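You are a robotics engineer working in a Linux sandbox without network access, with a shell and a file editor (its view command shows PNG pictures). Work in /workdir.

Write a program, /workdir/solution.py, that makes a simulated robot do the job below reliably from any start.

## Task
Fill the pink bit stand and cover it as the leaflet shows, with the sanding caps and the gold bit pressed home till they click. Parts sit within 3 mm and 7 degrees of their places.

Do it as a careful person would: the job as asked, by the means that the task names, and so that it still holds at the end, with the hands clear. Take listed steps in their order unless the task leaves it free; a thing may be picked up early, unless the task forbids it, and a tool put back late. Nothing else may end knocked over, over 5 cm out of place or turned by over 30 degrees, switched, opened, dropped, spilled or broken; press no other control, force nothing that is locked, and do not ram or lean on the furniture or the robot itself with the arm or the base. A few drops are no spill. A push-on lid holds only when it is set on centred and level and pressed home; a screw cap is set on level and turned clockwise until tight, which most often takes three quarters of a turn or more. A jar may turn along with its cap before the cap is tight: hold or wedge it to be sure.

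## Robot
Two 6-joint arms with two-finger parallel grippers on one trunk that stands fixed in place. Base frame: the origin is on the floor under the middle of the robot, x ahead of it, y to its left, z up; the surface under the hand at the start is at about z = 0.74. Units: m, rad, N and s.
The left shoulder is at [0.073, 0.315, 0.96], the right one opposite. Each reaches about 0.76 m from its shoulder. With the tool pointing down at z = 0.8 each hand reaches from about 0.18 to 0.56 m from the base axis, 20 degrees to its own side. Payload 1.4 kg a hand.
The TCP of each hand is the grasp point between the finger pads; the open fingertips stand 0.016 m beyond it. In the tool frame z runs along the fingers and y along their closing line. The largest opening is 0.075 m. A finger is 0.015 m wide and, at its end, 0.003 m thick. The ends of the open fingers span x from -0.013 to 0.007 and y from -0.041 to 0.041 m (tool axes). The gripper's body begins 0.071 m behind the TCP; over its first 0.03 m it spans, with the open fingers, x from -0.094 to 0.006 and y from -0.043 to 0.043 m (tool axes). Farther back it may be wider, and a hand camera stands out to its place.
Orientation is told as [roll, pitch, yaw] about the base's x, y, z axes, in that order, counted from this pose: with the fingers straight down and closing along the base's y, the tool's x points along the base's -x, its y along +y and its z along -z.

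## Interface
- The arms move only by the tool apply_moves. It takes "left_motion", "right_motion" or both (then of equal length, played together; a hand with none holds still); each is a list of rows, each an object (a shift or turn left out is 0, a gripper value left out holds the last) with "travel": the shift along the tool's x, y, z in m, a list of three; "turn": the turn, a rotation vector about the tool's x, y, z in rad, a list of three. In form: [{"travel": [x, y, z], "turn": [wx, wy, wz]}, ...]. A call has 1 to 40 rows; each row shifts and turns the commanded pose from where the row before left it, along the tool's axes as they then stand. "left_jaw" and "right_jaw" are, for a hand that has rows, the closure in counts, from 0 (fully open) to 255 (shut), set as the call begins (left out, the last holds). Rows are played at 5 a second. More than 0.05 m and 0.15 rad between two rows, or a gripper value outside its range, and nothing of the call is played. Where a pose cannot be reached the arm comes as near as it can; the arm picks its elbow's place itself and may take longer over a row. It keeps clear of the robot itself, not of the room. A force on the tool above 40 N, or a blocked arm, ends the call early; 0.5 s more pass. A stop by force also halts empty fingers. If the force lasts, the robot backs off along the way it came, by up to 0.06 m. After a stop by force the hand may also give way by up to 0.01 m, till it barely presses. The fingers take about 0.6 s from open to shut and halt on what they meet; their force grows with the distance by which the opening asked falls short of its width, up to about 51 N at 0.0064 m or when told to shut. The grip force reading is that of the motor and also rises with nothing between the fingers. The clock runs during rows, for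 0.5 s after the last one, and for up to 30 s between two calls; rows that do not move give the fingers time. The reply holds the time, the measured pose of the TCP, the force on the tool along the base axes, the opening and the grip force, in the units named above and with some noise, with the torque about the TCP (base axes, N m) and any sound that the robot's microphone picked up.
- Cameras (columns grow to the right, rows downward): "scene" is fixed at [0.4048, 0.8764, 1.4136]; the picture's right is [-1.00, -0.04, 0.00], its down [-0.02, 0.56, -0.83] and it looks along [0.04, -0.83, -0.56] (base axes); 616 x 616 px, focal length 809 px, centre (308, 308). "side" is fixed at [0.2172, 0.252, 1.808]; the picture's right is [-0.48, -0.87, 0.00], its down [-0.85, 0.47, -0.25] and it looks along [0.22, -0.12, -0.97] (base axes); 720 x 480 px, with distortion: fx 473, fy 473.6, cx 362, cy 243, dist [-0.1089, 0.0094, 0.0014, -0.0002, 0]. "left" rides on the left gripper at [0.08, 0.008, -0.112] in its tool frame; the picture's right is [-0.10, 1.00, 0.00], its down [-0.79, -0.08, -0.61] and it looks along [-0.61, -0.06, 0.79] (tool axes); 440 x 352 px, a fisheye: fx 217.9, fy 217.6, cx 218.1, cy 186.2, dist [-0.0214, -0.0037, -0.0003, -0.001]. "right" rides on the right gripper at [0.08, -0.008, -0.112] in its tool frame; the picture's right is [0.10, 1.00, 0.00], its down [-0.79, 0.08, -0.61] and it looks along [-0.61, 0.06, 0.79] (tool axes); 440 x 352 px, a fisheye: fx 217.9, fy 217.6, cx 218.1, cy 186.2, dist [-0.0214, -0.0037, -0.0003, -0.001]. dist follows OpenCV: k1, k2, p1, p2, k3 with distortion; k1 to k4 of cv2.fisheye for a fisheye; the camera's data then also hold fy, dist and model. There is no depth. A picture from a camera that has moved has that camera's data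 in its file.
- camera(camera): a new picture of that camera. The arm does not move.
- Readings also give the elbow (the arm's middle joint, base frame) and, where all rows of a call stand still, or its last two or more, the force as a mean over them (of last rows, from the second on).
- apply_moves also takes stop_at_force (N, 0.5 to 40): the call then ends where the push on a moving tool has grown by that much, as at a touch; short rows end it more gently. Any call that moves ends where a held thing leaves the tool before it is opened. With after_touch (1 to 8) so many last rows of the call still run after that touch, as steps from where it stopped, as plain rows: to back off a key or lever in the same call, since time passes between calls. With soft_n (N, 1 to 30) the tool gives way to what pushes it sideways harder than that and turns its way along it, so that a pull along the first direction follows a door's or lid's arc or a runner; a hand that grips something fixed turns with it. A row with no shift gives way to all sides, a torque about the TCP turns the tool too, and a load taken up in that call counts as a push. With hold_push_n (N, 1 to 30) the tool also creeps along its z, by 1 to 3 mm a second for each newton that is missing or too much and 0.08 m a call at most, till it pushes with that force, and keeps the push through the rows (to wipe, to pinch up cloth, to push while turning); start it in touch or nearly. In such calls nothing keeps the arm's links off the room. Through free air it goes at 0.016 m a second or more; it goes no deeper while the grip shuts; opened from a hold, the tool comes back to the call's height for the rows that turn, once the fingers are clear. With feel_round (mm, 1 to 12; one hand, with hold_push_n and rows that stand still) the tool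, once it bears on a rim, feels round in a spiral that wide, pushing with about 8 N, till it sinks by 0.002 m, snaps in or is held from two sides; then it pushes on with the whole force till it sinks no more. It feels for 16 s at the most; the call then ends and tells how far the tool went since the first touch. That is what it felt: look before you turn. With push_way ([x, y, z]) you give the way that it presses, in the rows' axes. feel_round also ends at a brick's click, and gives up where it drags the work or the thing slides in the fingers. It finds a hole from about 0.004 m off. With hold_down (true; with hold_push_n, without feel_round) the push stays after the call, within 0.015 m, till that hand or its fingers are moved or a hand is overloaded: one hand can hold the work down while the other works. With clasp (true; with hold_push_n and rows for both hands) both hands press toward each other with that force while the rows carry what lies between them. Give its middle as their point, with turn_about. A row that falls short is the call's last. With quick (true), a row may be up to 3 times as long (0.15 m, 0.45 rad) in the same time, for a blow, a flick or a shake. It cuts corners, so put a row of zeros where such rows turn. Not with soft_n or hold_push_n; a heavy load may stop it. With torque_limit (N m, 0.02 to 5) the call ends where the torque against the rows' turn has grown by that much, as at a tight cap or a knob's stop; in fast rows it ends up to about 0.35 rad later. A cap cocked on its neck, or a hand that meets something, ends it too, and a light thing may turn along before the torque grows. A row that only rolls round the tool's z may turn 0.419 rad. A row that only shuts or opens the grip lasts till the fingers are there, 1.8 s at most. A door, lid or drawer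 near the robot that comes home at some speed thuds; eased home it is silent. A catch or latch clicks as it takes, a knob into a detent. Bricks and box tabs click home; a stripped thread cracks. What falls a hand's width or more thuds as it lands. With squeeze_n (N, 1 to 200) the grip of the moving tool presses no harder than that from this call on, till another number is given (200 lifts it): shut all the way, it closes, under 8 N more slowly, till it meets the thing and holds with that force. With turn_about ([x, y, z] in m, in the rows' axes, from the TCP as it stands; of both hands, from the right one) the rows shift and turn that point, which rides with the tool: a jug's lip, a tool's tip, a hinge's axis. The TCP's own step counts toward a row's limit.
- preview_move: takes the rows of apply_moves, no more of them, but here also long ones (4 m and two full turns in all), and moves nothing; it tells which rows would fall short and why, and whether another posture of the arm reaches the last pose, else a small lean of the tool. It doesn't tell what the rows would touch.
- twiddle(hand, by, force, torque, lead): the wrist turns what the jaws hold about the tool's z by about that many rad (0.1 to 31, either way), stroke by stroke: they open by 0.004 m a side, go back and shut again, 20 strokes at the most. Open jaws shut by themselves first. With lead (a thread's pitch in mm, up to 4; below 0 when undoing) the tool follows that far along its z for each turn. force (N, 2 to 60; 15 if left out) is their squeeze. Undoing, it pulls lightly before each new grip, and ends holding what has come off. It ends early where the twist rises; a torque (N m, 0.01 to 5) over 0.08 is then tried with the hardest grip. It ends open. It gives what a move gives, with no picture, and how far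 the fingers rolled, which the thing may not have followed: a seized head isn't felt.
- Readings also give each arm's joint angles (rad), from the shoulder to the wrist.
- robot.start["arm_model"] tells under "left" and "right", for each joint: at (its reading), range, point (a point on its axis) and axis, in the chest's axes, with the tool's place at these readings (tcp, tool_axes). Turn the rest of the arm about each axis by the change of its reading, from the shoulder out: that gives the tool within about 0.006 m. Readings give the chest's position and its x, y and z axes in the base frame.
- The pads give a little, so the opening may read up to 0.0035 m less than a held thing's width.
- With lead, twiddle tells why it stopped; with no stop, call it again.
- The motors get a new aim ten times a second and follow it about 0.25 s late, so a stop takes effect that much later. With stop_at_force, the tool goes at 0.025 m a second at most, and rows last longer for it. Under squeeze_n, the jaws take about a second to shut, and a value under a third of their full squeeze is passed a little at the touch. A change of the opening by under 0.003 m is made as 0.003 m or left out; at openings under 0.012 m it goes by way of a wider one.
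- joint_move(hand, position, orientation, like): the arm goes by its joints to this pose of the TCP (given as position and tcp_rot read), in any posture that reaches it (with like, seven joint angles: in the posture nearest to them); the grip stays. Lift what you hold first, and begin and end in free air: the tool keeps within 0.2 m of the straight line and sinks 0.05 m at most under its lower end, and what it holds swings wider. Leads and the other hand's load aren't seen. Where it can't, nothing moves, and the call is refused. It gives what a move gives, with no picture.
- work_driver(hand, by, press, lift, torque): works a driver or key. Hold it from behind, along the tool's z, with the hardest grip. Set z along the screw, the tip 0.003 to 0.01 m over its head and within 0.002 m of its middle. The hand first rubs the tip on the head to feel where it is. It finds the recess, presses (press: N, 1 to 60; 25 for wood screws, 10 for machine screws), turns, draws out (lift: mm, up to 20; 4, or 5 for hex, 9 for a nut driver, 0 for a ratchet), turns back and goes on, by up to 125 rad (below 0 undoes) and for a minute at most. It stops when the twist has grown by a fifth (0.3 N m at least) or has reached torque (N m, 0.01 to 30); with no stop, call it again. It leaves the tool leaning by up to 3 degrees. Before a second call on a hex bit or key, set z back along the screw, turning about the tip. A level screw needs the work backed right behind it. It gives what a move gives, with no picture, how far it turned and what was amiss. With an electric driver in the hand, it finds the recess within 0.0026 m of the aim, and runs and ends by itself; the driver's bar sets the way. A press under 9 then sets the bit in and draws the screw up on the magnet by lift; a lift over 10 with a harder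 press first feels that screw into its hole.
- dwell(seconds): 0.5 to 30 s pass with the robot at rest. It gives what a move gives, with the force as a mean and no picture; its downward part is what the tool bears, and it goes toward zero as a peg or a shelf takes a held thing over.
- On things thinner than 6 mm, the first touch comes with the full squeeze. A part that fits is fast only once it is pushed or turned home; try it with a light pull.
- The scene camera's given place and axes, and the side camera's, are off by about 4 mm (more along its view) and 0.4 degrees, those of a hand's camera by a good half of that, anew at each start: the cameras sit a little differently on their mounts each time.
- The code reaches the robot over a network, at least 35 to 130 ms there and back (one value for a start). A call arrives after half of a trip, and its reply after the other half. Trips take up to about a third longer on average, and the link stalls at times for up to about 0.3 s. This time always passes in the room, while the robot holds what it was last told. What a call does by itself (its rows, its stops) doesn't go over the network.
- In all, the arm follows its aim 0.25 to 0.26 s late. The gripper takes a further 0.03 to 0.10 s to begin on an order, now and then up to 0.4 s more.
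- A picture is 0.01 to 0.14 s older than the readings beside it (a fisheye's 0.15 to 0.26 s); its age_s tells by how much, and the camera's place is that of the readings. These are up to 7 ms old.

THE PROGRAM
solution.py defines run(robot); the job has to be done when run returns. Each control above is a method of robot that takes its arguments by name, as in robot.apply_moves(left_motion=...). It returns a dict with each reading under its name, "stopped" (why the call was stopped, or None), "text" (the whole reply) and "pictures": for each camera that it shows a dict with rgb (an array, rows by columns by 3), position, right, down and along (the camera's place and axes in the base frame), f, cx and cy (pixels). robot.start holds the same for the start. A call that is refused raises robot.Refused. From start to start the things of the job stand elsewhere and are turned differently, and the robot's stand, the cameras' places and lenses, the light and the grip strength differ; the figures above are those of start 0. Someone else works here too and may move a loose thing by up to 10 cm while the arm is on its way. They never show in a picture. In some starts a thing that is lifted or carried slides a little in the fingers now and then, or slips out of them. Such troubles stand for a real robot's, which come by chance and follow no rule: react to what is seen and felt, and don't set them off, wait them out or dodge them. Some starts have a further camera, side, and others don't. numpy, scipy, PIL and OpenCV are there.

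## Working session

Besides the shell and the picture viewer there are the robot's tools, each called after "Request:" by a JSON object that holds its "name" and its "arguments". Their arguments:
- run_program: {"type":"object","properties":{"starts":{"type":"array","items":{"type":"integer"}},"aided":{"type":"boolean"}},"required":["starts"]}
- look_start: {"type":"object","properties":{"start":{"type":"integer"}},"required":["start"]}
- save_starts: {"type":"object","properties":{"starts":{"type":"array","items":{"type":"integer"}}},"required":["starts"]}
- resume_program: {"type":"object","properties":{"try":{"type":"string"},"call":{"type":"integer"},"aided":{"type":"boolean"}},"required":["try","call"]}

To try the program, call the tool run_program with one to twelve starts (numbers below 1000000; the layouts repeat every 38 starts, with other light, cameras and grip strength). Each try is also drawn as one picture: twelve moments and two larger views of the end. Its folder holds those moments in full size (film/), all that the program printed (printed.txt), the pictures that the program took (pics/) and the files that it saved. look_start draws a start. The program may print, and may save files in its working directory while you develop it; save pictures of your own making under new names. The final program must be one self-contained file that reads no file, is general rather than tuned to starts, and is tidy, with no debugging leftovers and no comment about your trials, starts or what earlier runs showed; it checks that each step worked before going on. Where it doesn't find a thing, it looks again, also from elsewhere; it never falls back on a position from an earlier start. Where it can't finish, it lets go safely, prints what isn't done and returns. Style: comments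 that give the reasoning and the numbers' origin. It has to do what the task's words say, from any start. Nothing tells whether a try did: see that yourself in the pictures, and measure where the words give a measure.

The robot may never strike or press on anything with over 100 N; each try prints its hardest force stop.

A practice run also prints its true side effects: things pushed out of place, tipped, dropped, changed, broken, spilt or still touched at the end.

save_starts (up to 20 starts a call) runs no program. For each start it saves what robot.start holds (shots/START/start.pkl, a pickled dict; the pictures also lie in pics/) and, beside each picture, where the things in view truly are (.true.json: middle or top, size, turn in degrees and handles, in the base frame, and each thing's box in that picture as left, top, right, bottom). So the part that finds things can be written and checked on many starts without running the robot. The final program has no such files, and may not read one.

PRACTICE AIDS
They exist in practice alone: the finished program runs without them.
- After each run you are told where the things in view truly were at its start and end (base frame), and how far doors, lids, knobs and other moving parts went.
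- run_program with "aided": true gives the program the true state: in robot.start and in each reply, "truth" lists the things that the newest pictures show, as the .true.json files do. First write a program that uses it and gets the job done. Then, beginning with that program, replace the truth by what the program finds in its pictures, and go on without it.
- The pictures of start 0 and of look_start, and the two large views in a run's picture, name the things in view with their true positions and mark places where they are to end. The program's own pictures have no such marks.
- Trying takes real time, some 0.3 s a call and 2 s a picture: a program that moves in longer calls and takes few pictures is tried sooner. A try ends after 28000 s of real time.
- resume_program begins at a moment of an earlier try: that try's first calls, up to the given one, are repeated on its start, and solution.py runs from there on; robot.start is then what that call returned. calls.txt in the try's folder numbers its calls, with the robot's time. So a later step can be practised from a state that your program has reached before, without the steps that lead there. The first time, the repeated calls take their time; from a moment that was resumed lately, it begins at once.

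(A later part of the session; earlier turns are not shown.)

```bash
cd /workdir; cat src/d_track.py; sed -n 1,110p src/c_marks.py
```

```text
from c_marks import *


# ---------------------------------------------------------------- calibration on the job
# The motors' readings miss the fingertips by more than a hole is wide, and differently in each
# posture. So every picture of a hand is matched to the stand, the tray and the hand's own fingers,
# and one Kalman filter learns from that where the landmarks are and how each arm is truly built.

SLACK = 1.2e-3                     # rad of play in each joint ...
SLACK_TRAVEL = 0.15                # ... which is new after the joint has turned this far
LANDMARKS = {"tray": (tray_edges, tray_guesses), "stand": (stand_edges, stand_guesses),
             "plate": (plate_edges, plate_guesses), "cover": (cover_edges, cover_guesses)}
ON_TABLE = np.array([0, 0, 0.3 * MM, 2e-3, 2e-3, 0])      # a landmark lies flat, but for this
PROPPED = np.array([0, 0, 3 * MM, 0.06, 0.03, 0])         # the cover need not
IN_HAND = np.array([3 * MM, 3 * MM, 3 * MM, 0.03, 0.03, 0.03])      # how well a hand knows what it holds
SHOVED = np.array([0.01, 0.01, 0, 0, 0, 0.08])            # how well a footprint gives its place
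TOUCHED = SHOVED / 30                                     # how far a landmark may go when it is touched


class Match:
    """A body fitted to its edges in a view whose pose is given in the body's frame, within a spread."""

    def __init__(self, view, edges, spread):
        uv, normal = edges.in_picture(view)
        seen = view.shows(uv)
        J = pixel_slopes(view, edges.point[seen], normal[seen])
        doubt = np.sqrt(np.percentile(np.sum(J @ spread * J, 1), 90))          # in pixels
        first = np.zeros(6)
        if doubt > 1.5:
            shift, _ = best_shift(view, edges, int(min(3.5 * doubt, 40)))
            first = np.linalg.solve(np.linalg.inv(spread) + J.T @ J / 4, J.T @ normal[seen] @ shift / 4)
        motion, self.spread, agreeing = register(view, edges, spread, first, np.clip(2 * doubt, 4, 9))
        self.seen = inverse(view.pose) @ motion                               # its frame in the camera's
        # 22 is the 0.1 % point of chi-square with six degrees of freedom. In a wide search a mere
        # corner of a body fits in many places.
        self.likely = twist(motion) @ np.linalg.solve(spread, twist(motion)) < 22 and (doubt < 6 or seen.mean() > 0.55)
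        # Long edges agree however far a body has slid along them, so its x and y are counted apart.
        telling = (1 - edges.tangent[:, :2] ** 2) * view.shows(view.project(carry(motion, edges.point)))[:, None]
        self.support = np.min(agreeing @ telling)
        self.share = np.min((agreeing @ telling + 1) / (telling.sum(0) + 3))


class Tracker:
    ARM = {"left": 0, "right": 54}        # 48 errors of the build, then the 6 joints' play
    BODY = {name: 108 + 6 * k for k, name in enumerate(LANDMARKS)}

    def __init__(self):
        self.arms = {hand: Arm(hand) for hand in HANDS}
        self.anchor = {}                  # for each landmark found, the frame its motion counts from
        # The sizes are those that the robot's description gives: millimetres and some degrees.
        build = np.tile([3 * MM] * 3 + [0.015] * 3, (8, 1))
        build[0] = 0.02
        build[range(6), 3 + np.array(JOINT_AXES)] = 0.05
        build[7] = [2.2 * MM] * 3 + [4e-3] * 3
        self.build = build.ravel()
        arm = np.r_[self.build, [SLACK] * 6]
        self.P = np.diag(np.r_[arm, arm, np.zeros(6 * len(LANDMARKS))] ** 2)
        self.x = np.zeros(len(self.P))

    def body(self, name):
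        i = self.BODY[name]
        return self.anchor[name] @ nudge(self.x[i:i + 6])

    def camera(self, hand, q):
        return self.arms[hand].pose(q) @ self.arms[hand].true_mount

    def apply(self, step):
        self.x += step
        for hand, i in self.ARM.items():
            errors = self.x[i:i + 48].reshape(8, 6).copy()
            errors[range(6), 3 + np.array(JOINT_AXES)] += self.x[i + 48:i + 54]
            self.arms[hand].set_errors(errors)

    def joints_turned(self, hand, turns):
        at = self.ARM[hand] + 48 + np.arange(6)
        kept = np.exp(-np.abs(turns) / SLACK_TRAVEL)
        self.P[at] *= kept[:, None]
        self.P[:, at] *= kept
        self.P[at, at] += (1 - kept ** 2) * SLACK ** 2
        self.x[at] *= kept
        self.apply(0)

    def loosen(self, name, spread):
        at = self.BODY[name] + np.arange(6)
        self.P[at, at] += np.square(spread)

    def slopes(self, hand, q, name):
        """A landmark's frame (for None: the hand's own), and how it seems to move for the hand's
        camera with each unknown."""
        arm, i = self.arms[hand], self.ARM[hand]
        frames = arm.chain(q, arm.true_links)
        frames.append(frames[-1] @ arm.true_mount)
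        M = self.body(name) if name else frames[6]
        G = np.zeros((6, len(self.x)))
        into = -np.kron(np.eye(2), M[:3, :3].T)
        for k in range(8) if name else [7]:
            G[:, i + 6 * k:i + 6 * k + 6] = into @ twist_slopes(frames[k], M[:3, 3])
        G[:, i + 48:i + 54] = G[:, i + 6 * np.arange(6) + 3 + np.array(JOINT_AXES)]
        if name:
            G[:, self.BODY[name]:self.BODY[name] + 6] = np.eye(6)
        return M, G

    def prominence(self, view, name):
        """How large a known landmark shows in a picture."""
        if name not in self.anchor:
            return 0
        local = view.seen_from(self.body(name))
        points = LANDMARKS[name][0](local.eye).point
        return np.mean(local.shows(local.project(points)) * local.scale(points))

    def match(self, view, hand, q, name):
        """Fit a landmark or the fingers; None if too little of it is in the picture."""
        M, G = self.slopes(hand, q, name)
        view.pose = self.camera(hand, q)
        local = view.seen_from(M)
        edges = LANDMARKS[name][0](local.eye) if name else finger_edges()
        if local.shows(local.project(edges.point)).sum() >= 25:
            return Match(local, edges, G @ self.P @ G.T)

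    def learn(self, hand, q, name, match):
        """Move all unknowns so that the body lies before the camera as it was fitted."""
        for _ in range(2):
            M, G = self.slopes(hand, q, name)
            S = G @ self.P @ G.T
            gain = np.linalg.solve(S, G @ self.P).T
            self.apply(gain @ twist(inverse(M) @ self.camera(hand, q) @ match.seen))
        self.P -= gain @ (S - match.spread) @ gain.T
        self.P = (self.P + self.P.T) / 2

    def place(self, name, M, spread=None):
        """Start a landmark afresh at a guessed place."""
        at = self.BODY[name] + np.arange(6)
        self.anchor[name] = M
        self.x[at], self.P[at], self.P[:, at] = 0, 0, 0
        self.loosen(name, SHOVED + (PROPPED if name == "cover" else ON_TABLE) if spread is None else spread)

    def explanations(self, view, hand, q, name):
        """Copies of the filter, in growing order of what they suppose has happened."""
        if name in self.anchor:
            yield [copy.deepcopy(self)]
            trial = copy.deepcopy(self)                  # the arm is off more than usual, or a nudge
            at = self.ARM[hand] + 48 + np.arange(6)
            trial.P[at, at] += (5 * SLACK) ** 2
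            at = self.ARM[hand] + np.arange(48)
            trial.P[at, at] += (0.1 * self.build) ** 2
            trial.loosen(name, SHOVED / 4)
            yield [trial]
        view.pose = self.camera(hand, q)                 # not found yet, or carried off
        guesses = LANDMARKS[name][1](view)
        trials = [copy.deepcopy(self) for _ in guesses]
        for trial, M in zip(trials, guesses):
            trial.place(name, M)
        yield trials

    def follow(self, view, hand, q, name):
        """Learn from one landmark in one picture. Returns whether it showed."""
        before = 0
        for trials in self.explanations(view, hand, q, name):
            fits = [(match, trial) for trial in trials if (match := trial.match(view, hand, q, name))]
            if not fits:
                break
            match, trial = max(fits, key=lambda fit: fit[0].support)
            afresh = not np.array_equal(trial.anchor[name], self.anchor.get(name))
            # In the right place some 0.5 to 0.85 of the edges agree, and in a wrong one under 0.4.
            enough = match.share > max(0.5, before + 0.2) and match.support > 14 if afresh else match.share > 0.42
            before = max(before, match.share * match.likely)
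            if match.likely and enough:
                first = not self.anchor
                self.anchor, self.x, self.P = trial.anchor, trial.x, trial.P
                self.learn(hand, q, name, match)
                if first:
                    self.tie_world(name)
                return True
        return False

    def tie_world(self, name):
        """Let the world's frame be the first landmark's, so that what has been found stays put while
        the arms are still being learnt."""
        at = self.BODY[name] + np.array([0, 1, 5])
        self.P -= self.P[:, at] @ np.linalg.solve(self.P[np.ix_(at, at)] + 1e-10 * np.eye(3), self.P[at])

    def see_fingers(self, view, hand, q):
        match = self.match(view, hand, q, None)
        if match and match.share > 0.55:
            self.learn(hand, q, None, match)
from b_arm import *


# ---------------------------------------------------------------- the landmarks
# Sizes are measured from pictures, in frames under the middle of each block, plate or cover.

STAND_TOP = 20 * MM
STAND_BOXES = [Box((-0.1035, -0.0423, 0), (0.152, 0.0423, 0.0077), "stand"),
               Box((-0.094, -0.0335, 0), (0.094, 0.0335, 0.019), "stand")]       # under its chamfer
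STAND_FACE = Box((-0.0929, -0.0324, 0), (0.0929, 0.0324, STAND_TOP))
CUP = np.array([0.125, 0, 0.050])            # middle of the cup's rim
CUP_BOX = Box((0.110, -0.015, 0), (0.140, 0.015, 0.050), "stand")
STAND_COLOUR = np.array([120.0, 88.0, 96.0])
# The leaflet's plan: for each bit its hole (mm), and the radius and colour of the ring round it.
RINGS = {"orange": (-75, 16, 7.6, (180, 96, 58)), "blue": (-45, 16, 7.6, (61, 74, 139)),
         "green": (-15, 16, 7.6, (70, 112, 73)), "yellow": (15, 16, 7.6, (180, 153, 73)),
         "pink": (45, 16, 7.6, (183, 113, 141)), "white": (75, 16, 7.6, (189, 178, 181)),
         "small mandrel": (-60, -16, 6.1, (102, 67, 57)), "medium mandrel": (-30, -16, 7.3, (102, 67, 57)),
         "large mandrel": (0, -16, 8.7, (102, 67, 57)), "purple": (30, -16, 7.6, (86, 53, 107)),
         "red": (60, -16, 7.6, (137, 50, 54))}
HOLES = {name: np.array([x * MM, y * MM, STAND_TOP]) for name, (x, y, _, _) in RINGS.items()}

TRAY_TOP = 20 * MM
LEDGE = 6 * MM
TRAY_BOXES = [Box((-0.0858, -0.0668, 0), (0.0662, 0.0668, 0.0055), "tray"),
              Box((-0.049, -0.0666, 0), (0.049, 0.0666, 0.0206), "tray")]
TRAY_COLOUR = np.array([68.0, 77.0, 84.0])
TRAY_HOLES = grid(np.arange(-1, 2) * 0.032, np.arange(-1.5, 2) * 0.032, TRAY_TOP).reshape(-1, 3)
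HOLE_DEPTH = 14 * MM                       # in both

PLATE_BOX = Box((-0.075, -0.105, 0), (0.075, 0.105, 0.006), "tray")
HOLDER = np.array([0.050, 0.061, 0.006])     # where the handpiece's foot stands on the plate
HOLDER_BOX = Box(HOLDER - (0.015, 0.015, 0), HOLDER + (0.015, 0.015, 0.032), "tray")

COVER_BOX = Box((-0.097, -0.036, 0), (0.097, 0.036, 0.059))
KNOB_BOX = Box((-0.009, -0.009, 0.059), (0.009, 0.009, 0.075))
COVER_RIM = np.array([0.0952, 0.0344, 0.058])      # a corner of the purple upper frame's centre line
PURPLE = unit([-0.1, -0.65, 0.75])         # colour weights that see it against wood, plate and stand
LIGHT = unit(np.ones(3))                   # colour weights that see brightness


def tint(colour, against):
    """Weights that see a colour but give zero for another one in any light or shade."""
    b = unit(against)
    return unit(colour - (colour @ b) * b)


class Edges:
    """Points on the edges of a thing: place, tangent, outward direction, the colour weights under
    which the picture gets darker on the way out, and the number of the edge that each is on."""

    def __init__(self, point, tangent, outward, weight, group=0):
        self.point = np.reshape(point, (-1, 3))
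        self.tangent, self.outward, self.weight = (
            np.broadcast_to(a, self.point.shape) for a in (tangent, outward, weight))
        self.group = np.broadcast_to(group, len(self.point))

    def fields(self):
        return self.point, self.tangent, self.outward, self.weight, self.group

    def only(self, keep):
        return Edges(*(a[keep] for a in self.fields()))

    @staticmethod
    def join(many):
        *fields, _ = (np.concatenate(a) for a in zip(*(e.fields() for e in many)))
        first = np.cumsum([0] + [e.group.max(initial=0) + 1 for e in many])
        return Edges(*fields, np.concatenate([e.group + n for e, n in zip(many, first)]))

    def in_picture(self, view):
        """Pixel positions and outward unit normals."""
        uv = view.project(self.point)
        t = unit(view.project(self.point + MM * self.tangent) - uv)
        n = np.stack([t[:, 1], -t[:, 0]], 1)
        out = view.project(self.point + MM * self.outward) - uv
        return uv, n * np.where(np.sum(n * out, 1) < 0, -1, 1)[:, None]


def ring_edges(centre, radius, weight, n=14):
    c = circle(n)
    return Edges(centre + radius * c, cross(UP, c), c, weight)


def sides(box, eye, step):
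    """For each of a box's four sides: whether it faces the eye, points along its top, its direction
    and its normal."""
    for a, b in ((0, 1), (1, 0)):
        for side, bound in ((-1, box.low), (1, box.high)):
            p = np.tile(box.high, (int((box.high[b] - box.low[b]) / step), 1))
            p[:, a], p[:, b] = bound[a], np.linspace(box.low[b] + 3 * MM, box.high[b] - 3 * MM, len(p))
            yield (eye[a] - bound[a]) * side > 0, p, np.eye(3)[b], side * np.eye(3)[a]


def outline(boxes, eye, weight, step=5 * MM):
    """Edges along which boxes (in their common frame, as is the eye) stand out against the table."""
    edges = Edges.join([Edges(p * (1, 1, not facing), along, out, weight)
                        for box in boxes for facing, p, along, out in sides(box, eye, step)])
    beside = edges.point + 1.5 * MM * edges.outward
    return edges.only(np.all([box.entry(eye, beside) == np.inf for box in boxes], 0))


def stand_edges(eye):
    """The polished sides mirror the table, so only top edges serve. The weights are those that found
    them most often in some hundred pictures."""
    found = [ring_edges(HOLES[name], r * MM, tint(np.array(c, float), STAND_COLOUR))
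             for name, (_, _, r, c) in RINGS.items()]
    found += [Edges(p, along, out, unit([-1, -1, 4] if facing else [0, -1, 1]))
              for facing, p, along, out in sides(STAND_BOXES[0], eye, 6 * MM)]
    found += [Edges(p, along, out, unit([0, 1, 1])) for facing, p, along, out in sides(STAND_FACE, eye, 8 * MM) if facing]
    edges = Edges.join(found)
```

```bash
cd /workdir; for s in 3 12; do echo "== $s"; grep -n -E "^draw|^pin|^take|SETBACK|^=====" runs/045_start$s/log.txt | awk '/draw/{d++; if(d<70)print; next} {if(d<70 )print}' | cut -c1-170 | tail -n 62; done
```

```text
== 3
32:===== orange 1 t 83.3
38:take orange left risk 0.31 slant -1 w 12.0 open 32 z [-0.01, -0.02, -1.0] foot [-2.1  0.  37.9] h [27.3]
39:pin 0.14 [ 26.  -44.4 -10.7] [ 0.2  0.8 -0.6]
59:draw t 160 ahead 0.0 drawn 0.0 F [-1.3, 1.4, 0.7] pin 14.4 op 11.2 tilt 1.03 true [0.462, 0.253, 0.768] 2 ref [0.523, 0.184, 0.765]
62:draw t 169 ahead 0.9 drawn 1.7 F [0.0, 1.9, 0.1] pin 15.3 op 11.2 tilt 0.97 true [0.462, 0.252, 0.77] 5 ref [0.523, 0.184, 0.765]
65:draw t 177 ahead -1.1 drawn 7.7 F [-3.0, 2.5, -0.2] pin 14.1 op 11.0 tilt 0.63 true [0.464, 0.253, 0.77] 7 ref [0.524, 0.183, 0.765]
68:draw t 186 ahead -2.0 drawn 11.2 F [-2.0, 1.2, -0.1] pin 14.8 op 11.0 tilt 1.62 true [0.466, 0.253, 0.771] 7 ref [0.525, 0.182, 0.765]
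71:draw t 194 ahead -1.5 drawn 13.2 F [2.2, 1.8, 1.4] pin 14.5 op 11.0 tilt 1.72 true [0.469, 0.254, 0.772] 7 ref [0.526, 0.182, 0.765]
74:draw t 203 ahead -2.2 drawn 15.9 F [4.0, 2.0, 1.9] pin 14.1 op 10.6 tilt 1.77 true [0.471, 0.256, 0.772] 6 ref [0.527, 0.181, 0.765]
77:draw t 211 ahead -2.1 drawn 17.1 F [2.1, 2.9, -0.7] pin 14.0 op 10.4 tilt 1.62 true [0.471, 0.256, 0.773] 7 ref [0.526, 0.181, 0.765]
80:draw t 220 ahead -0.7 drawn 17.5 F [3.2, 0.9, -2.2] pin 15.6 op 10.4 tilt 1.69 true [0.471, 0.257, 0.773] 4 ref [0.526, 0.181, 0.765]
83:draw t 228 ahead -0.4 drawn 19.7 F [2.8, -0.1, -2.7] pin 14.9 op 10.4 tilt 1.78 true [0.471, 0.257, 0.774] 4 ref [0.526, 0.181, 0.765]
86:draw t 236 ahead -0.1 drawn 21.5 F [2.9, 2.2, -3.5] pin 15.3 op 10.4 tilt 1.7 true [0.471, 0.257, 0.774] 3 ref [0.526, 0.182, 0.765]
96:!!!!! SETBACK how the orange is held is not to be seen
102:!!!!! SETBACK the left arm stopped: stopped in row 1 (left hand): the force on the tool passed its limit at 45 N (the readings are from after the stop); the commanded
106:===== blue 1 t 310.6
154:!!!!! SETBACK the tray is not to be seen
155:===== blue 2 t 519.0
204:!!!!! SETBACK the tray is not to be seen
205:===== green 1 t 734.4
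255:!!!!! SETBACK the tray is not to be seen
256:===== green 2 t 953.3
305:!!!!! SETBACK the tray is not to be seen
306:===== orange 2 t 1167.5
354:!!!!! SETBACK the tray is not to be seen
355:===== blue 3 t 1374.7
405:!!!!! SETBACK the tray is not to be seen
406:===== blue 4 t 1591.8
456:!!!!! SETBACK the tray is not to be seen
457:===== green 3 t 1805.7
507:!!!!! SETBACK the tray is not to be seen
508:===== green 4 t 2021.4
560:!!!!! SETBACK the tray is not to be seen
561:===== orange 3 t 2232.7
609:!!!!! SETBACK the tray is not to be seen
610:===== orange 4 t 2445.0
659:!!!!! SETBACK the tray is not to be seen
660:===== blue 5 t 2659.5
713:!!!!! SETBACK the tray is not to be seen
714:===== blue 6 t 2876.7
766:!!!!! SETBACK the tray is not to be seen
767:===== green 5 t 3088.7
822:!!!!! SETBACK the tray is not to be seen
823:===== green 6 t 3299.1
876:!!!!! SETBACK the tray is not to be seen
877:===== orange 5 t 3509.5
929:!!!!! SETBACK the tray is not to be seen
930:===== orange 6 t 3717.0
981:!!!!! SETBACK the tray is not to be seen
982:===== blue 7 t 3929.4
1033:!!!!! SETBACK the tray is not to be seen
1034:===== blue 8 t 4143.9
1051:!!!!! SETBACK DEV CAP
== 12
532:draw t 1868 ahead 0.0 drawn 14.0 F [0.5, -0.8, -0.9] pin 20.6 op 10.9 tilt 0.1 true [0.247, -0.057, 0.781] 2 ref [0.215, -0.089, 0.766]
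536:draw t 1877 ahead 0.0 drawn 16.0 F [0.7, 0.5, -1.5] pin 20.7 op 10.9 tilt 0.1 true [0.248, -0.056, 0.783] 2 ref [0.215, -0.089, 0.766]
540:draw t 1885 ahead 0.0 drawn 18.8 F [1.1, 0.8, -1.7] pin 20.9 op 10.9 tilt 0.1 true [0.247, -0.056, 0.785] 2 ref [0.215, -0.089, 0.766]
544:draw t 1894 ahead 0.0 drawn 20.9 F [0.9, 0.8, -1.4] pin 21.9 op 10.9 tilt 0.1 true [0.247, -0.056, 0.788] 2 ref [0.215, -0.089, 0.766]
556:===== white 1 t 1964.9
605:take white right risk 0.33 slant -6 w 12.0 open 36 z [0.33, -0.29, -0.9] foot [-3.7  0.  37.8] h [30.8]
614:!!!!! SETBACK the loose tray is out of sight
615:!!!!! SETBACK the white has to be taken anew
616:===== pink 1 t 2176.0
622:take pink left risk 0.34 slant -109 w 12.0 open 25 z [0.33, 0.41, -0.85] foot [-34.9   0.   -0.6] h [1.3]
630:===== pink 2 t 2230.8
636:take pink left risk 0.36 slant 47 w 12.0 open 28 z [0.32, 0.5, -0.8] foot [20.9  0.  31.9] h [1.7]
651:===== white 2 t 2302.1
691:take white right risk 0.35 slant -17 w 12.0 open 20 z [-0.26, 0.13, -0.96] foot [-7.6  0.  36.6] h [26.7]
692:pin 0.47 [-15.1  31.6 -10.5] [-0.3 -0.8 -0.5]
705:draw t 2493 ahead -0.0 drawn 0.0 F [-2.1, -2.6, 2.2] pin -1.1 op 10.7 tilt 3.93 true [0.281, -0.029, 0.767] 1 ref [0.214, -0.091, 0.765]
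708:draw t 2501 ahead -0.3 drawn 1.3 F [0.0, -0.5, 0.0] pin -0.9 op 10.7 tilt 3.81 true [0.281, -0.029, 0.768] 1 ref [0.214, -0.091, 0.765]
711:draw t 2510 ahead -0.9 drawn 4.4 F [0.6, 0.1, -0.2] pin -0.5 op 10.7 tilt 3.85 true [0.281, -0.029, 0.77] 1 ref [0.214, -0.091, 0.765]
714:draw t 2519 ahead -0.1 drawn 6.2 F [0.6, 0.2, -0.7] pin 0.2 op 10.7 tilt 3.76 true [0.281, -0.029, 0.772] 1 ref [0.214, -0.091, 0.765]
718:draw t 2527 ahead 0.1 drawn 8.1 F [1.0, 0.8, -1.9] pin -0.3 op 10.7 tilt 3.91 true [0.281, -0.029, 0.775] 1 ref [0.214, -0.091, 0.765]
722:draw t 2536 ahead 0.1 drawn 10.7 F [0.6, 0.0, -2.3] pin -0.1 op 10.7 tilt 3.91 true [0.281, -0.029, 0.777] 1 ref [0.214, -0.091, 0.765]
725:draw t 2545 ahead -0.1 drawn 13.3 F [-0.5, 0.3, -0.8] pin 0.1 op 10.7 tilt 3.45 true [0.281, -0.029, 0.78] 1 ref [0.214, -0.091, 0.765]
728:draw t 2553 ahead -0.1 drawn 16.2 F [1.1, 0.0, -1.2] pin -1.0 op 10.7 tilt 3.17 true [0.282, -0.029, 0.783] 1 ref [0.214, -0.091, 0.765]
731:draw t 2562 ahead 0.2 drawn 18.4 F [1.5, 0.3, -1.7] pin -0.6 op 10.5 tilt 2.93 true [0.282, -0.028, 0.785] 1 ref [0.214, -0.091, 0.765]
734:draw t 2570 ahead 0.3 drawn 20.6 F [1.7, 1.4, -0.5] pin -0.1 op 10.5 tilt 2.68 true [0.281, -0.029, 0.787] 1 ref [0.214, -0.091, 0.765]
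770:===== small mandrel 1 t 2771.7
819:take small mandrel right risk 0.46 slant -31 w 9.0 open 20 z [-0.35, 0.38, -0.86] foot [-16.4   0.   32.7] h [26.9]
820:pin 0.11 [ 31.6  34.7 -12.6] [-0.4 -0.6 -0.7]
839:draw t 2981 ahead 0.0 drawn -0.0 F [0.3, 0.1, 0.2] pin 15.6 op 8.4 tilt 0.05 true [0.214, -0.091, 0.766] 0 ref [0.214, -0.091, 0.766]
843:draw t 2990 ahead -4.3 drawn 5.0 F [1.7, 0.7, -1.5] pin 16.1 op 8.4 tilt 5.07 true [0.214, -0.091, 0.766] 0 ref [0.214, -0.091, 0.766]
846:draw t 2998 ahead -4.1 drawn 8.4 F [1.2, -0.1, -1.6] pin 15.5 op 8.2 tilt 5.19 true [0.214, -0.091, 0.77] 0 ref [0.214, -0.091, 0.77]
849:draw t 3007 ahead -3.8 drawn 10.5 F [1.3, 0.1, -1.2] pin 16.7 op 8.2 tilt 5.59 true [0.214, -0.091, 0.772] 0 ref [0.214, -0.091, 0.772]
852:draw t 3016 ahead -4.7 drawn 13.8 F [0.4, -0.7, -2.3] pin 15.6 op 8.2 tilt 5.63 true [0.214, -0.091, 0.774] 0 ref [0.214, -0.091, 0.774]
855:draw t 3024 ahead -5.8 drawn 17.1 F [0.4, -0.2, -1.5] pin 15.1 op 8.2 tilt 5.22 true [0.214, -0.091, 0.777] 0 ref [0.214, -0.091, 0.777]
858:draw t 3033 ahead -6.6 drawn 20.4 F [0.3, -0.5, -1.9] pin 15.3 op 8.2 tilt 5.11 true [0.214, -0.091, 0.779] 0 ref [0.214, -0.091, 0.779]
861:===== small mandrel 2 t 3059.9
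867:take small mandrel right risk 0.35 slant -99 w 2.4 open 24 z [-0.01, -0.03, -1.0] foot [-7.6  0.  10.2] h [2.]
875:!!!!! SETBACK the small mandrel has stayed between the fingers
878:===== medium mandrel 1 t 3123.4
909:take medium mandrel left risk 0.35 slant -88 w 9.4 open 30 z [0.05, -0.01, -1.0] foot [-35.1   0.   14. ] h [0.9]
917:===== medium mandrel 2 t 3251.0
934:take medium mandrel left risk 0.39 slant 56 w 9.4 open 24 z [0.32, 0.5, -0.8] foot [28.5  0.  32.4] h [0.9]
950:===== large mandrel 1 t 3364.7
956:take large mandrel left risk 0.37 slant 51 w 12.4 open 31 z [0.28, -0.52, -0.8] foot [29.   0.  36.2] h [1.6]
971:===== small mandrel 3 t 3430.1
1003:take small mandrel right risk 0.42 slant 52 w 6.6 open 26 z [-0.03, -0.59, -0.81] foot [25.4  0.  33.7] h [0.1]
1018:===== small cap 1 t 3613.8
1024:take small cap left risk 0.35 slant -89 w 9.6 open 25 z [0.0, -0.01, -1.0] foot [-5.3  0.  12.3] h [1.]
1032:===== small cap 2 t 3663.1
1064:take small cap left risk 0.42 slant 54 w 9.6 open 27 z [0.05, -0.59, -0.8] foot [ 8.3  0.  19.9] h [1.2]
1076:!!!!! SETBACK how the small cap is held is not to be seen
1079:===== medium cap 1 t 3818.8
1085:take medium cap left risk 0.37 slant -172 w 19.0 open 41 z [0.17, -0.15, -0.97] foot [ 2.4 -9.5 11.9] h [1.4]
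1093:===== medium cap 2 t 3865.1
1110:take medium cap left risk 0.36 slant 112 w 19.0 open 43 z [0.0, 0.0, -1.0] foot [-1.2  9.5 11.4] h [1.7]
1118:===== large cap 1 t 3955.7
1134:take large cap left risk 0.32 slant 90 w 15.6 open 32 z [-0.0, -0.0, -1.0] foot [ 6.7  0.  10.7] h [2.5]
1142:===== large cap 2 t 4051.1
1148:take large cap left risk 0.35 slant 53 w 15.6 open 32 z [-0.47, -0.37, -0.8] foot [10.6  0.  19.1] h [2.1]
1173:===== small cap 3 t 4139.8
1192:take small cap left risk 0.42 slant 53 w 9.6 open 32 z [-0.02, -0.6, -0.8] foot [ 8.3  0.  19.6] h [0.9]
1195:!!!!! SETBACK DEV CAP
```

```bash
cd /workdir; for r in runs/045_* runs/044_*; do awk -v r=$r '/^take/{t=$2" "$3; pin=0} /^pin/{pin=$2} /^draw/{n++; l=$0; if($5>mx)mx=$5} !/^draw|tray share|\[v|<</{if(n){split(l,a," "); print r, t, "pin",pin,"n",n,"maxlift",mx,"last ahead",a[5],"drawn",a[7], substr($0,1,50)}; n=0; mx=0}' $r/log.txt; done
```

```text
runs/045_start12 green left pin 0.35 n 11 maxlift 0 last ahead -0.0 drawn 21.0 !!!!! SETBACK the right arm stopped: stopped in ro
runs/045_start12 yellow right pin 0.25 n 10 maxlift 0 last ahead 0.0 drawn 20.9   gauge yellow 0.82 foot shift [-4.7 -0.  -0.8] sw
runs/045_start12 white right pin 0.47 n 10 maxlift 0.3 last ahead 0.3 drawn 20.6   gauge white 0.69 foot shift [-0.1  0.   0.9] swi
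runs/045_start12 small mandrel pin 0.11 n 7 maxlift 0 last ahead -6.6 drawn 20.4 lay small mandrel right risk 0.15 slant -31 w 9.0 
runs/045_start20 medium mandrel pin 0.18 n 18 maxlift 2.9 last ahead 0.8 drawn 37.0   gauge medium mandrel 0.93 foot shift [-3.4  0.  
runs/045_start21 green left pin 0.17 n 11 maxlift 0 last ahead 0.0 drawn 21.1   gauge green 0.91 foot shift [1.3 0.  2. ] swing 
runs/045_start21 white left pin 0.18 n 10 maxlift 0.7 last ahead 0.5 drawn 20.7   aim off right 25 5.3
runs/045_start21 small mandrel pin 0.11 n 11 maxlift 0.8 last ahead 0.5 drawn 21.7   gauge small mandrel 0.87 foot shift [1.3 0.  1.5
runs/045_start21 large mandrel pin 0.14 n 10 maxlift 0.8 last ahead 0.2 drawn 21.1   gauge large mandrel 0.84 foot shift [-2.   0.  -
runs/045_start24 large mandrel pin 0.51 n 1 maxlift 0 last ahead 0.0 drawn 0.0 !!!!! SETBACK the left arm stopped: stopped in row
runs/045_start3 orange left pin 0.14 n 10 maxlift 0.9 last ahead -0.1 drawn 21.5   gauge orange 0.28 foot shift [11.  -0.  -7.4] sw
runs/045_start4 medium mandrel pin 0.09 n 10 maxlift 0.3 last ahead 0.1 drawn 21.7   aim off right 37 7.4
runs/045_start6 green left pin 0.16 n 25 maxlift 3.0 last ahead -0.3 drawn 28.5   gauge green 0.93 foot shift [ 1.7 -0.   2.9] swi
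runs/045_start6 yellow left pin 0.21 n 24 maxlift 4.6 last ahead 0.2 drawn 29.7   gauge yellow 0.91 foot shift [0.9 0.  1.7] swing
runs/045_start6 gold left pin 0.12 n 10 maxlift 0.8 last ahead 0.7 drawn 20.1   gauge gold 0.94 foot shift [-2.7  0.   1. ] swin
runs/044_start10 purple left pin 0.13 n 22 maxlift 2.3 last ahead 0.7 drawn 30.1   gauge purple 0.88 foot shift [ 5.8 -0.   6.6] sw
runs/044_start12 green left pin 0 n 34 maxlift 2.2 last ahead 2.2 drawn -20.2 !!!!! SETBACK the left arm stopped: stopped in row
runs/044_start12 green left pin 0.19 n 12 maxlift 2.3 last ahead 0.4 drawn 16.4 !!!!! SETBACK the left arm stopped: stopped in row
runs/044_start12 green left pin 0.18 n 157 maxlift 8.5 last ahead -0.4 drawn 27.8   gauge green 0.37 foot shift [-10.2   0.   -5.5] 
runs/044_start13 purple left pin 0.12 n 24 maxlift 2.1 last ahead 0.4 drawn 24.3   gauge purple 0.91 foot shift [-0.7  0.  -0.9] sw
runs/044_start14 white left pin 0.14 n 27 maxlift 4.9 last ahead 1.8 drawn 35.1   gauge white 0.75 foot shift [ 3.7 -0.   8.6] swi
runs/044_start2 green left pin 0.16 n 24 maxlift 3.3 last ahead 0.3 drawn 26.9   gauge green 0.92 foot shift [-0.5  0.  -1.3] swi
runs/044_start28 blue left pin 0.13 n 25 maxlift 4.1 last ahead 1.3 drawn 27.5   gauge blue 0.91 foot shift [ 1.4  0.  -0.4] swin
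runs/044_start28 pink left pin 0.2 n 26 maxlift 6.3 last ahead 2.4 drawn 28.2   gauge pink 0.91 foot shift [ 1.   0.  -0.4] swin
runs/044_start3 orange left pin 0.14 n 3 maxlift 1.0 last ahead 0.7 drawn 1.8 !!!!! SETBACK the left arm stopped: stopped in row
runs/044_start3 orange left pin 0.14 n 11 maxlift 1.2 last ahead 0.1 drawn 22.2 !!!!! SETBACK the left arm stopped: stopped in row
runs/044_start3 orange left pin 0.15 n 17 maxlift 2.2 last ahead 0.3 drawn 30.8   gauge orange 0.44 foot shift [34.9  0.  -7.3] sw
runs/044_start35 blue left pin 0.26 n 2 maxlift 0 last ahead -0.1 drawn 1.0 !!!!! SETBACK the left arm stopped: stopped in row
runs/044_start35 blue left pin 0.26 n 13 maxlift 1.6 last ahead 1.4 drawn 23.3 !!!!! SETBACK the left arm stopped: stopped in row
runs/044_start35 blue left pin 0.35 n 11 maxlift 6.8 last ahead 0.3 drawn 20.4   gauge: no fingers
runs/044_start5 purple left pin 0.14 n 26 maxlift 3.7 last ahead 1.3 drawn 27.9   gauge purple 0.89 foot shift [-0.8 -0.   0.6] sw
```

```bash
cd /workdir; sed -n 30,125p runs/045_start12/log.txt | cut -c1-200; sed -n 38,104p runs/045_start3/log.txt | grep -v "^draw" | cut -c1-200
```

```text
  fit large mandrel m0.61 [637, 335, 747] [-0.3, 0.95, -0.06] err [-2.4  1.8 -0.6] tilt 93
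  fit gold m0.55 [545, 244, 778] [0.0, 0.0, 1.0] 
===== green 1 t 79.3
  [v17 look l st call 38]
  [v18 look l t call 40]
  [v19 look l st call 42]
  fit green m0.81 [503, 235, 779] [0.0, 0.0, 1.0] err [-2.3  1.1  0.3] tilt 2
options [(np.float64(0.32), 'green', True), (np.float64(0.47), 'green', False), (np.float64(0.81), 'small cap', False), (np.float64(0.79), 'red', False), (np.float64(0.78), 'gold', False)]
take green left risk 0.32 slant 2 w 12.0 open 35 z [0.04, 0.0, -1.0] foot [ 1.2  0.  37.9] h [27.]
pin 0.35 [-17.6   1.1 -26.9] [ 0.7  0.5 -0.5]
  [v20 look r t call 45]
  press [-0.7  0.8 -4.7] 2.4 0
  press [ 1.7  1.4 -6.5] 3.1 0
  press [ 1.7  2.3 -6.7] 2.9 0
  press [ 1.6  2.  -7.3] 4.6 0
  press [ 1.9  1.9 -8. ] 6.3 0
  press [ 1.3  1.7 -8.6] 9.3 0
  press [ 1.2  1.7 -8.6] 5.8 0
  press [ 3.1  1.2 -9.1] 6.6 0
  press [ 1.7  1.8 -9.8] 10.4 0
  press [  1.4   2.  -10.3] 9.9 0
  press [  0.1   2.1 -11.1] 10.4 0
  press [  0.8   1.9 -12. ] 17.2 0
  [v21 look l st call 65]
recheck 0.73 1.0 [0.4 0.8 0. ] ['stand', 'tray']
miss [ 0.4 -0.1  1.1] push -0.2
  [v22 down l  call 72]
width 10.9 planned 12.0
  [v23 look l  call 74]
   tray share 0.14 7.68
   tray share 0.23 11.61
draw t 163 ahead -0.0 drawn 0.0 F [-0.6, 2.9, 7.4] pin 14.8 op 10.9 tilt 0.06 true [0.498, 0.233, 0.768] 3 ref [0.58, 0.254, 0.766]
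  [v24 look l  call 76]
   tray share 0.12 6.53
   tray share 0.14 8.87
draw t 172 ahead -0.0 drawn 2.8 F [1.3, -0.9, 5.3] pin 14.6 op 10.7 tilt 0.06 true [0.495, 0.237, 0.771] 3 ref [0.576, 0.219, 0.766]
  [v25 look l  call 78]
   tray share 0.11 6.31
   tray share 0.15 5.92
draw t 181 ahead -0.0 drawn 5.6 F [0.5, -1.5, 3.7] pin 14.5 op 10.5 tilt 0.06 true [0.495, 0.236, 0.773] 3 ref [0.578, 0.221, 0.766]
  [v26 look l  call 80]
   tray share 0.1 6.19
   tray share 0.16 6.13
draw t 189 ahead -0.0 drawn 7.2 F [-0.2, 0.1, -0.9] pin 16.6 op 10.5 tilt 0.06 true [0.496, 0.235, 0.774] 6 ref [0.581, 0.223, 0.766]
  [v27 look l  call 82]
   tray share 0.09 4.91
   tray share 0.21 10.41
draw t 198 ahead -0.0 drawn 8.1 F [1.3, -2.4, -1.5] pin 15.3 op 10.5 tilt 0.06 true [0.496, 0.235, 0.775] 8 ref [0.581, 0.225, 0.766]
  [v28 look l  call 84]
   tray share 0.1 5.74
   tray share 0.18 7.82
draw t 206 ahead -0.0 drawn 9.3 F [1.0, -0.3, -1.5] pin 14.4 op 10.5 tilt 0.06 true [0.498, 0.234, 0.776] 7 ref [0.583, 0.225, 0.766]
  [v29 look l  call 86]
   tray share 0.1 6.37
   tray share 0.18 12.83
draw t 215 ahead -0.0 drawn 11.3 F [2.3, 0.5, -1.3] pin 14.4 op 10.5 tilt 0.06 true [0.5, 0.234, 0.777] 5 ref [0.584, 0.224, 0.766]
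  [v30 look l  call 88]
   tray share 0.11 7.93
   tray share 0.18 11.8
draw t 224 ahead -0.0 drawn 14.1 F [4.1, -1.0, -1.9] pin 15.0 op 10.3 tilt 0.06 true [0.501, 0.233, 0.778] 3 ref [0.584, 0.222, 0.766]
  [v31 look l  call 90]
   tray share 0.08 4.76
   tray share 0.18 11.83
draw t 232 ahead -0.0 drawn 16.3 F [2.8, -0.1, -5.4] pin 15.2 op 10.3 tilt 0.06 true [0.501, 0.233, 0.78] 3 ref [0.584, 0.222, 0.766]
  [v32 look l  call 92]
   tray share 0.14 10.0
   tray share 0.21 13.59
draw t 241 ahead -0.0 drawn 18.6 F [0.2, -0.4, -3.6] pin 15.9 op 10.3 tilt 0.06 true [0.499, 0.235, 0.782] 2 ref [0.583, 0.224, 0.767]
  [v33 look l  call 94]
   tray share 0.13 8.96
   tray share 0.22 15.1
draw t 249 ahead -0.0 drawn 21.0 F [1.9, -0.1, -3.6] pin 14.1 op 10.3 tilt 0.06 true [0.499, 0.233, 0.785] 2 ref [0.584, 0.222, 0.768]
   << 101 ['stopped in row 8 (left hand): the held thing left the tool; the commanded pose is now the measured one'] stopped in row 8 (left hand): the held thing left the tool; the commanded pose is n
!!!!! SETBACK the right arm stopped: stopped in row 8 (left hand): the held thing left the tool; the commanded pose is now the measured one
===== orange 1 t 270.8
  [v34 look l s call 104]
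  [v35 look l  call 106]
  [v36 look l s call 108]
  [v37 look l s call 110]
  [v38 look l s call 112]
  [v39 look l s call 114]
  [v40 look l s call 116]
   << 117 ['heard: thud, thud, thud'] None
  [v41 look l  call 118]
  [v42 look l s call 120]
  [v43 look l s call 122]
  [v44 look l  call 124]
  [v45 look l  call 126]
  [v46 look l  call 128]
  [v47 look l  call 130]
  [v48 look l s call 132]
  [v49 look l s call 134]
  [v50 look l s call 136]
  [v51 look l s call 138]
  [v52 look l s call 140]
  [v53 look l s call 142]
take orange left risk 0.31 slant -1 w 12.0 open 32 z [-0.01, -0.02, -1.0] foot [-2.1  0.  37.9] h [27.3]
pin 0.14 [ 26.  -44.4 -10.7] [ 0.2  0.8 -0.6]
  [v20 look r  call 45]
  press [ 0.5  1.2 -1.3] 3.6 0
  press [ 1.7  2.3 -1.7] 4.7 0
  press [ 1.4  3.7 -2.2] 3.9 0
  press [ 2.1  2.7 -2.3] 4.0 0
  press [ 1.8  2.6 -3.2] 6.3 0
  press [ 1.3  2.6 -3.3] 5.5 0
  press [ 0.8  2.5 -4.4] 9.0 0
  press [ 0.9  1.7 -5.3] 10.8 0
  press [-0.1  1.9 -6.1] 12.1 0
  press [ 0.1  1.  -6.9] 13.5 0
  press [-1.   2.2 -7.9] 17.5 0
  [v21 look l t call 63]
recheck 0.5 1.0 [-0.8 -0.   0. ] ['tray']
miss [ 0.3 -0.4  0.2] push 0.6
  [v22 down l  call 71]
width 11.2 planned 12.0
  [v23 look l  call 73]
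   tray share 0.45 20.66
  [v24 look l  call 75]
   tray share 0.46 20.39
  [v25 look l  call 77]
   tray share 0.56 24.57
  [v26 look l  call 79]
   tray share 0.67 31.29
  [v27 look l  call 81]
   tray share 0.64 29.13
  [v28 look l  call 83]
   tray share 0.66 31.27
  [v29 look l  call 85]
   tray share 0.72 32.46
  [v30 look l  call 87]
   tray share 0.68 34.91
  [v31 look l  call 89]
   tray share 0.7 32.81
  [v32 look l  call 91]
   tray share 0.73 33.39
   << 93 ['heard: thud'] None
  [v33 gauge r  call 100]
  gauge orange 0.28 foot shift [11.  -0.  -7.4] swing 9
  aim off left 20 4.5
  [v34 gauge r  call 104]
  gauge orange 0.31 foot shift [14.8  0.  -5.4] swing 39
  aim off left 22 4.9
  [v35 gauge r  call 108]
  gauge orange 0.22 foot shift [14.5  0.   3. ] swing 29
!!!!! SETBACK how the orange is held is not to be seen
lay orange left risk 0.15 slant -1 w 12.0 open 18 z [0.1, -0.65, -0.76] foot [-2.1  0.  37.9] h [10.5]
  aim off left 21 5.0
   << 109 ['heard: thud, thud'] None
  [v36 look l s call 110]
   << 117 ['stopped in row 1 (left hand): the force on the tool passed its limit at 45 N (the readings are from after the stop); the commanded pose is now the measured one'] stopped in row 1 (left han
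!!!!! SETBACK the left arm stopped: stopped in row 1 (left hand): the force on the tool passed its limit at 45 N (the readings are from after the stop); the commanded pose is now the measured one
lay orange left risk 0.15 slant -1 w 12.0 open 18 z [0.1, -0.65, -0.76] foot [-2.1  0.  37.9] h [10.5]
  aim off left 19 5.3
```

```bash
cd /workdir; grep -n -A45 "^take green" runs/045_start21/log.txt | grep -v press | cut -c1-120 | head -40; cat lv.py; cat off.py; sed -n 110,312p src/c_marks.py | grep -n "^def "
```

```text
38:take green left risk 0.32 slant -1 w 12.0 open 27 z [-0.0, -0.02, -1.0] foot [-2.1  0.  38. ] h [27.3]
39-pin 0.17 [-18.  -34.6 -27.2] [ 0.6  0.6 -0.5]
40-  [v20 look r t call 45]
54-  [v21 look l t call 63]
55-recheck 0.69 1.0 [0.8 0.4 0. ] ['tray']
56-miss [ 0.6  0.2 -0.2] push 1.2
57-  [v22 down l  call 67]
58-width 11.0 planned 12.0
59-  [v23 look l  call 69]
60-   tray share 0.1 8.9
61-   tray share 0.14 11.01
62-draw t 179 ahead 0.0 drawn 0.0 F [1.0, -0.1, -0.7] pin 22.4 op 11.0 tilt 0.06 true [0.452, 0.207, 0.769] 1 ref [0.512
63-  [v24 look l  call 71]
64-   tray share 0.09 7.94
65-   tray share 0.14 12.81
66-draw t 188 ahead 0.0 drawn 2.4 F [1.2, -0.7, 2.1] pin 19.7 op 10.7 tilt 0.06 true [0.451, 0.206, 0.771] 2 ref [0.511,
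67-  [v25 look l  call 73]
68-   tray share 0.1 9.27
69-   tray share 0.14 12.62
70-draw t 196 ahead 0.0 drawn 4.6 F [-0.1, 0.1, 1.2] pin 20.6 op 10.7 tilt 0.06 true [0.451, 0.207, 0.772] 2 ref [0.51, 
71-  [v26 look l  call 75]
72-   tray share 0.11 9.97
73-   tray share 0.21 17.03
74-draw t 205 ahead 0.0 drawn 6.8 F [-0.2, -0.7, -1.6] pin 18.4 op 10.4 tilt 0.06 true [0.45, 0.207, 0.774] 2 ref [0.511
75-  [v27 look l  call 77]
76-   tray share 0.1 9.11
77-   tray share 0.15 11.65
78-draw t 214 ahead 0.0 drawn 9.0 F [1.6, -0.1, 1.0] pin 18.4 op 10.4 tilt 0.06 true [0.45, 0.207, 0.776] 2 ref [0.511, 
79-  [v28 look l  call 79]
80-   tray share 0.12 11.37
81-   tray share 0.2 15.39
82-draw t 222 ahead 0.0 drawn 10.7 F [1.1, 0.1, 0.0] pin 19.6 op 10.4 tilt 0.06 true [0.449, 0.208, 0.777] 1 ref [0.511,
83-  [v29 look l  call 81]
"""load dev views: python lv.py RUN cols ids... [cover]"""
import sys,pickle,glob; sys.path.insert(0,'/workdir/src')
from k_job import *
from sv import show,sheet,crop
np.set_printoptions(precision=1,suppress=True,linewidth=170)
def load(run,k):
    d=pickle.load(open(f'/workdir/runs/{run}/views/{k:03d}.pkl','rb')); v=View.__new__(View); v.__dict__.update(d)
    v.raw=cv2.imdecode(d['raw'],-1); v.free=cv2.imdecode(d['free'],-1); v.rgb=v.raw.astype(np.float32)*v.gain.astype(np.float32); return v
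def dots(im,uv,c=(0,255,0),s=1):
    for p in uv: cv2.circle(im,tuple(int(round(x*s+(s-1)/2)) for x in p),0,c,-1)
if __name__=='__main__':
    ims=[]; ov=[a for a in sys.argv[3:] if a in LANDMARKS]
    for k in [int(a) for a in sys.argv[3:] if a.isdigit()]:
        v=load(sys.argv[1],k); im=show(v,False)
        for n in ov:
            if n in v.bodies and v.tag!='gauge': L=v.seen_from(v.bodies[n]); dots(im,L.project(LANDMARKS[n][0](L.eye).point))
        cv2.putText(im,f'{k} {v.tag} '+''.join(m[0] for m in v.marks),(5,340),0,0.6,(0,255,255),2); ims.append(im)
    sheet(ims,int(sys.argv[2]))
"""offline scene from truth"""
import json,glob,sys,pickle,time; sys.path.insert(0,'/workdir/src')
import builtins
class D:
    def __getattr__(s,n): return lambda *a,**k: None
builtins.DEV=D()
from k_job import *
from devkit import key
def scene_of(s):
    class R: start=pickle.load(open(f'/workdir/shots/{s}/start.pkl','rb'))
    job=Job(R); T={}
    for f in glob.glob(f'/workdir/shots/{s}/pics/*.true.json'):
        for t in json.load(open(f))['things']: T[key(t['name'])]=t
    sm=T['small mandrel']; Rk=flat_frame(*sm['centre'][:2],(sm['yaw']+90)*DEG)@frame(None,(-0.032,0.016,0))
    job.tracker.place('tray',Rk)
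    st=T['stand']; c=[flat_frame(*st['centre'][:2],st['yaw']*DEG+k*np.pi)@frame(None,(-0.0243,0,0)) for k in (0,1)]
    job.tracker.place('stand',min(c,key=lambda M:M[1,0]+0.01*M[0,0]))
    job.scene.surveyed=Rk
    for n,p in job.parts.items():
        t=T.get(n)
        if t and n!='handpiece':
            y=np.radians(t['yaw']+90); tl=np.radians(t['tilt']); ax=np.array([np.cos(y)*np.sin(tl),np.sin(y)*np.sin(tl),np.cos(tl)])
            p.axis=UP if tl<0.2 else ax; p.centre=np.array(t['centre'])+p.axis*(p.middle-p.length/2)
    return job,T
5:def tray_edges(eye):
10:def plate_edges(eye):
14:def cover_edges(eye):
25:def finger_edges():
40:def edge_strengths(view, uv, normal, weight, offsets):
55:def strongest(strength, offsets):
65:def find_edges(view, edges, reach):
75:def pixel_slopes(view, points, normal):
82:def best_shift(view, edges, reach):
100:def register(view, edges, spread, first=np.zeros(6), reach=4):
126:def stand_likeness(c):
131:def tray_likeness(c):
135:def filled(d):
140:def find_shape(pictures, height, box, template, yaws, ys):
163:def stand_guesses(view):
171:def tray_guesses(view):
178:def plate_guesses(view):
186:def cover_guesses(view):
195:def find_leaflet(views):
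```

```bash
cd /workdir; OMP_NUM_THREADS=1 python lv.py 045_start21 3 21 22 23 24 28 33 tray; cp view/a.png view/b.png; OMP_NUM_THREADS=1 python lv.py 045_start12 3 21 22 23 24 28 33 tray; python - <<'E'
import cv2,numpy as np
a=cv2.imread('/workdir/view/b.png'); b=cv2.imread('/workdir/view/a.png'); cv2.imwrite('/workdir/view/a.png',np.r_[a,b])
E
```

```text
(no output)
```

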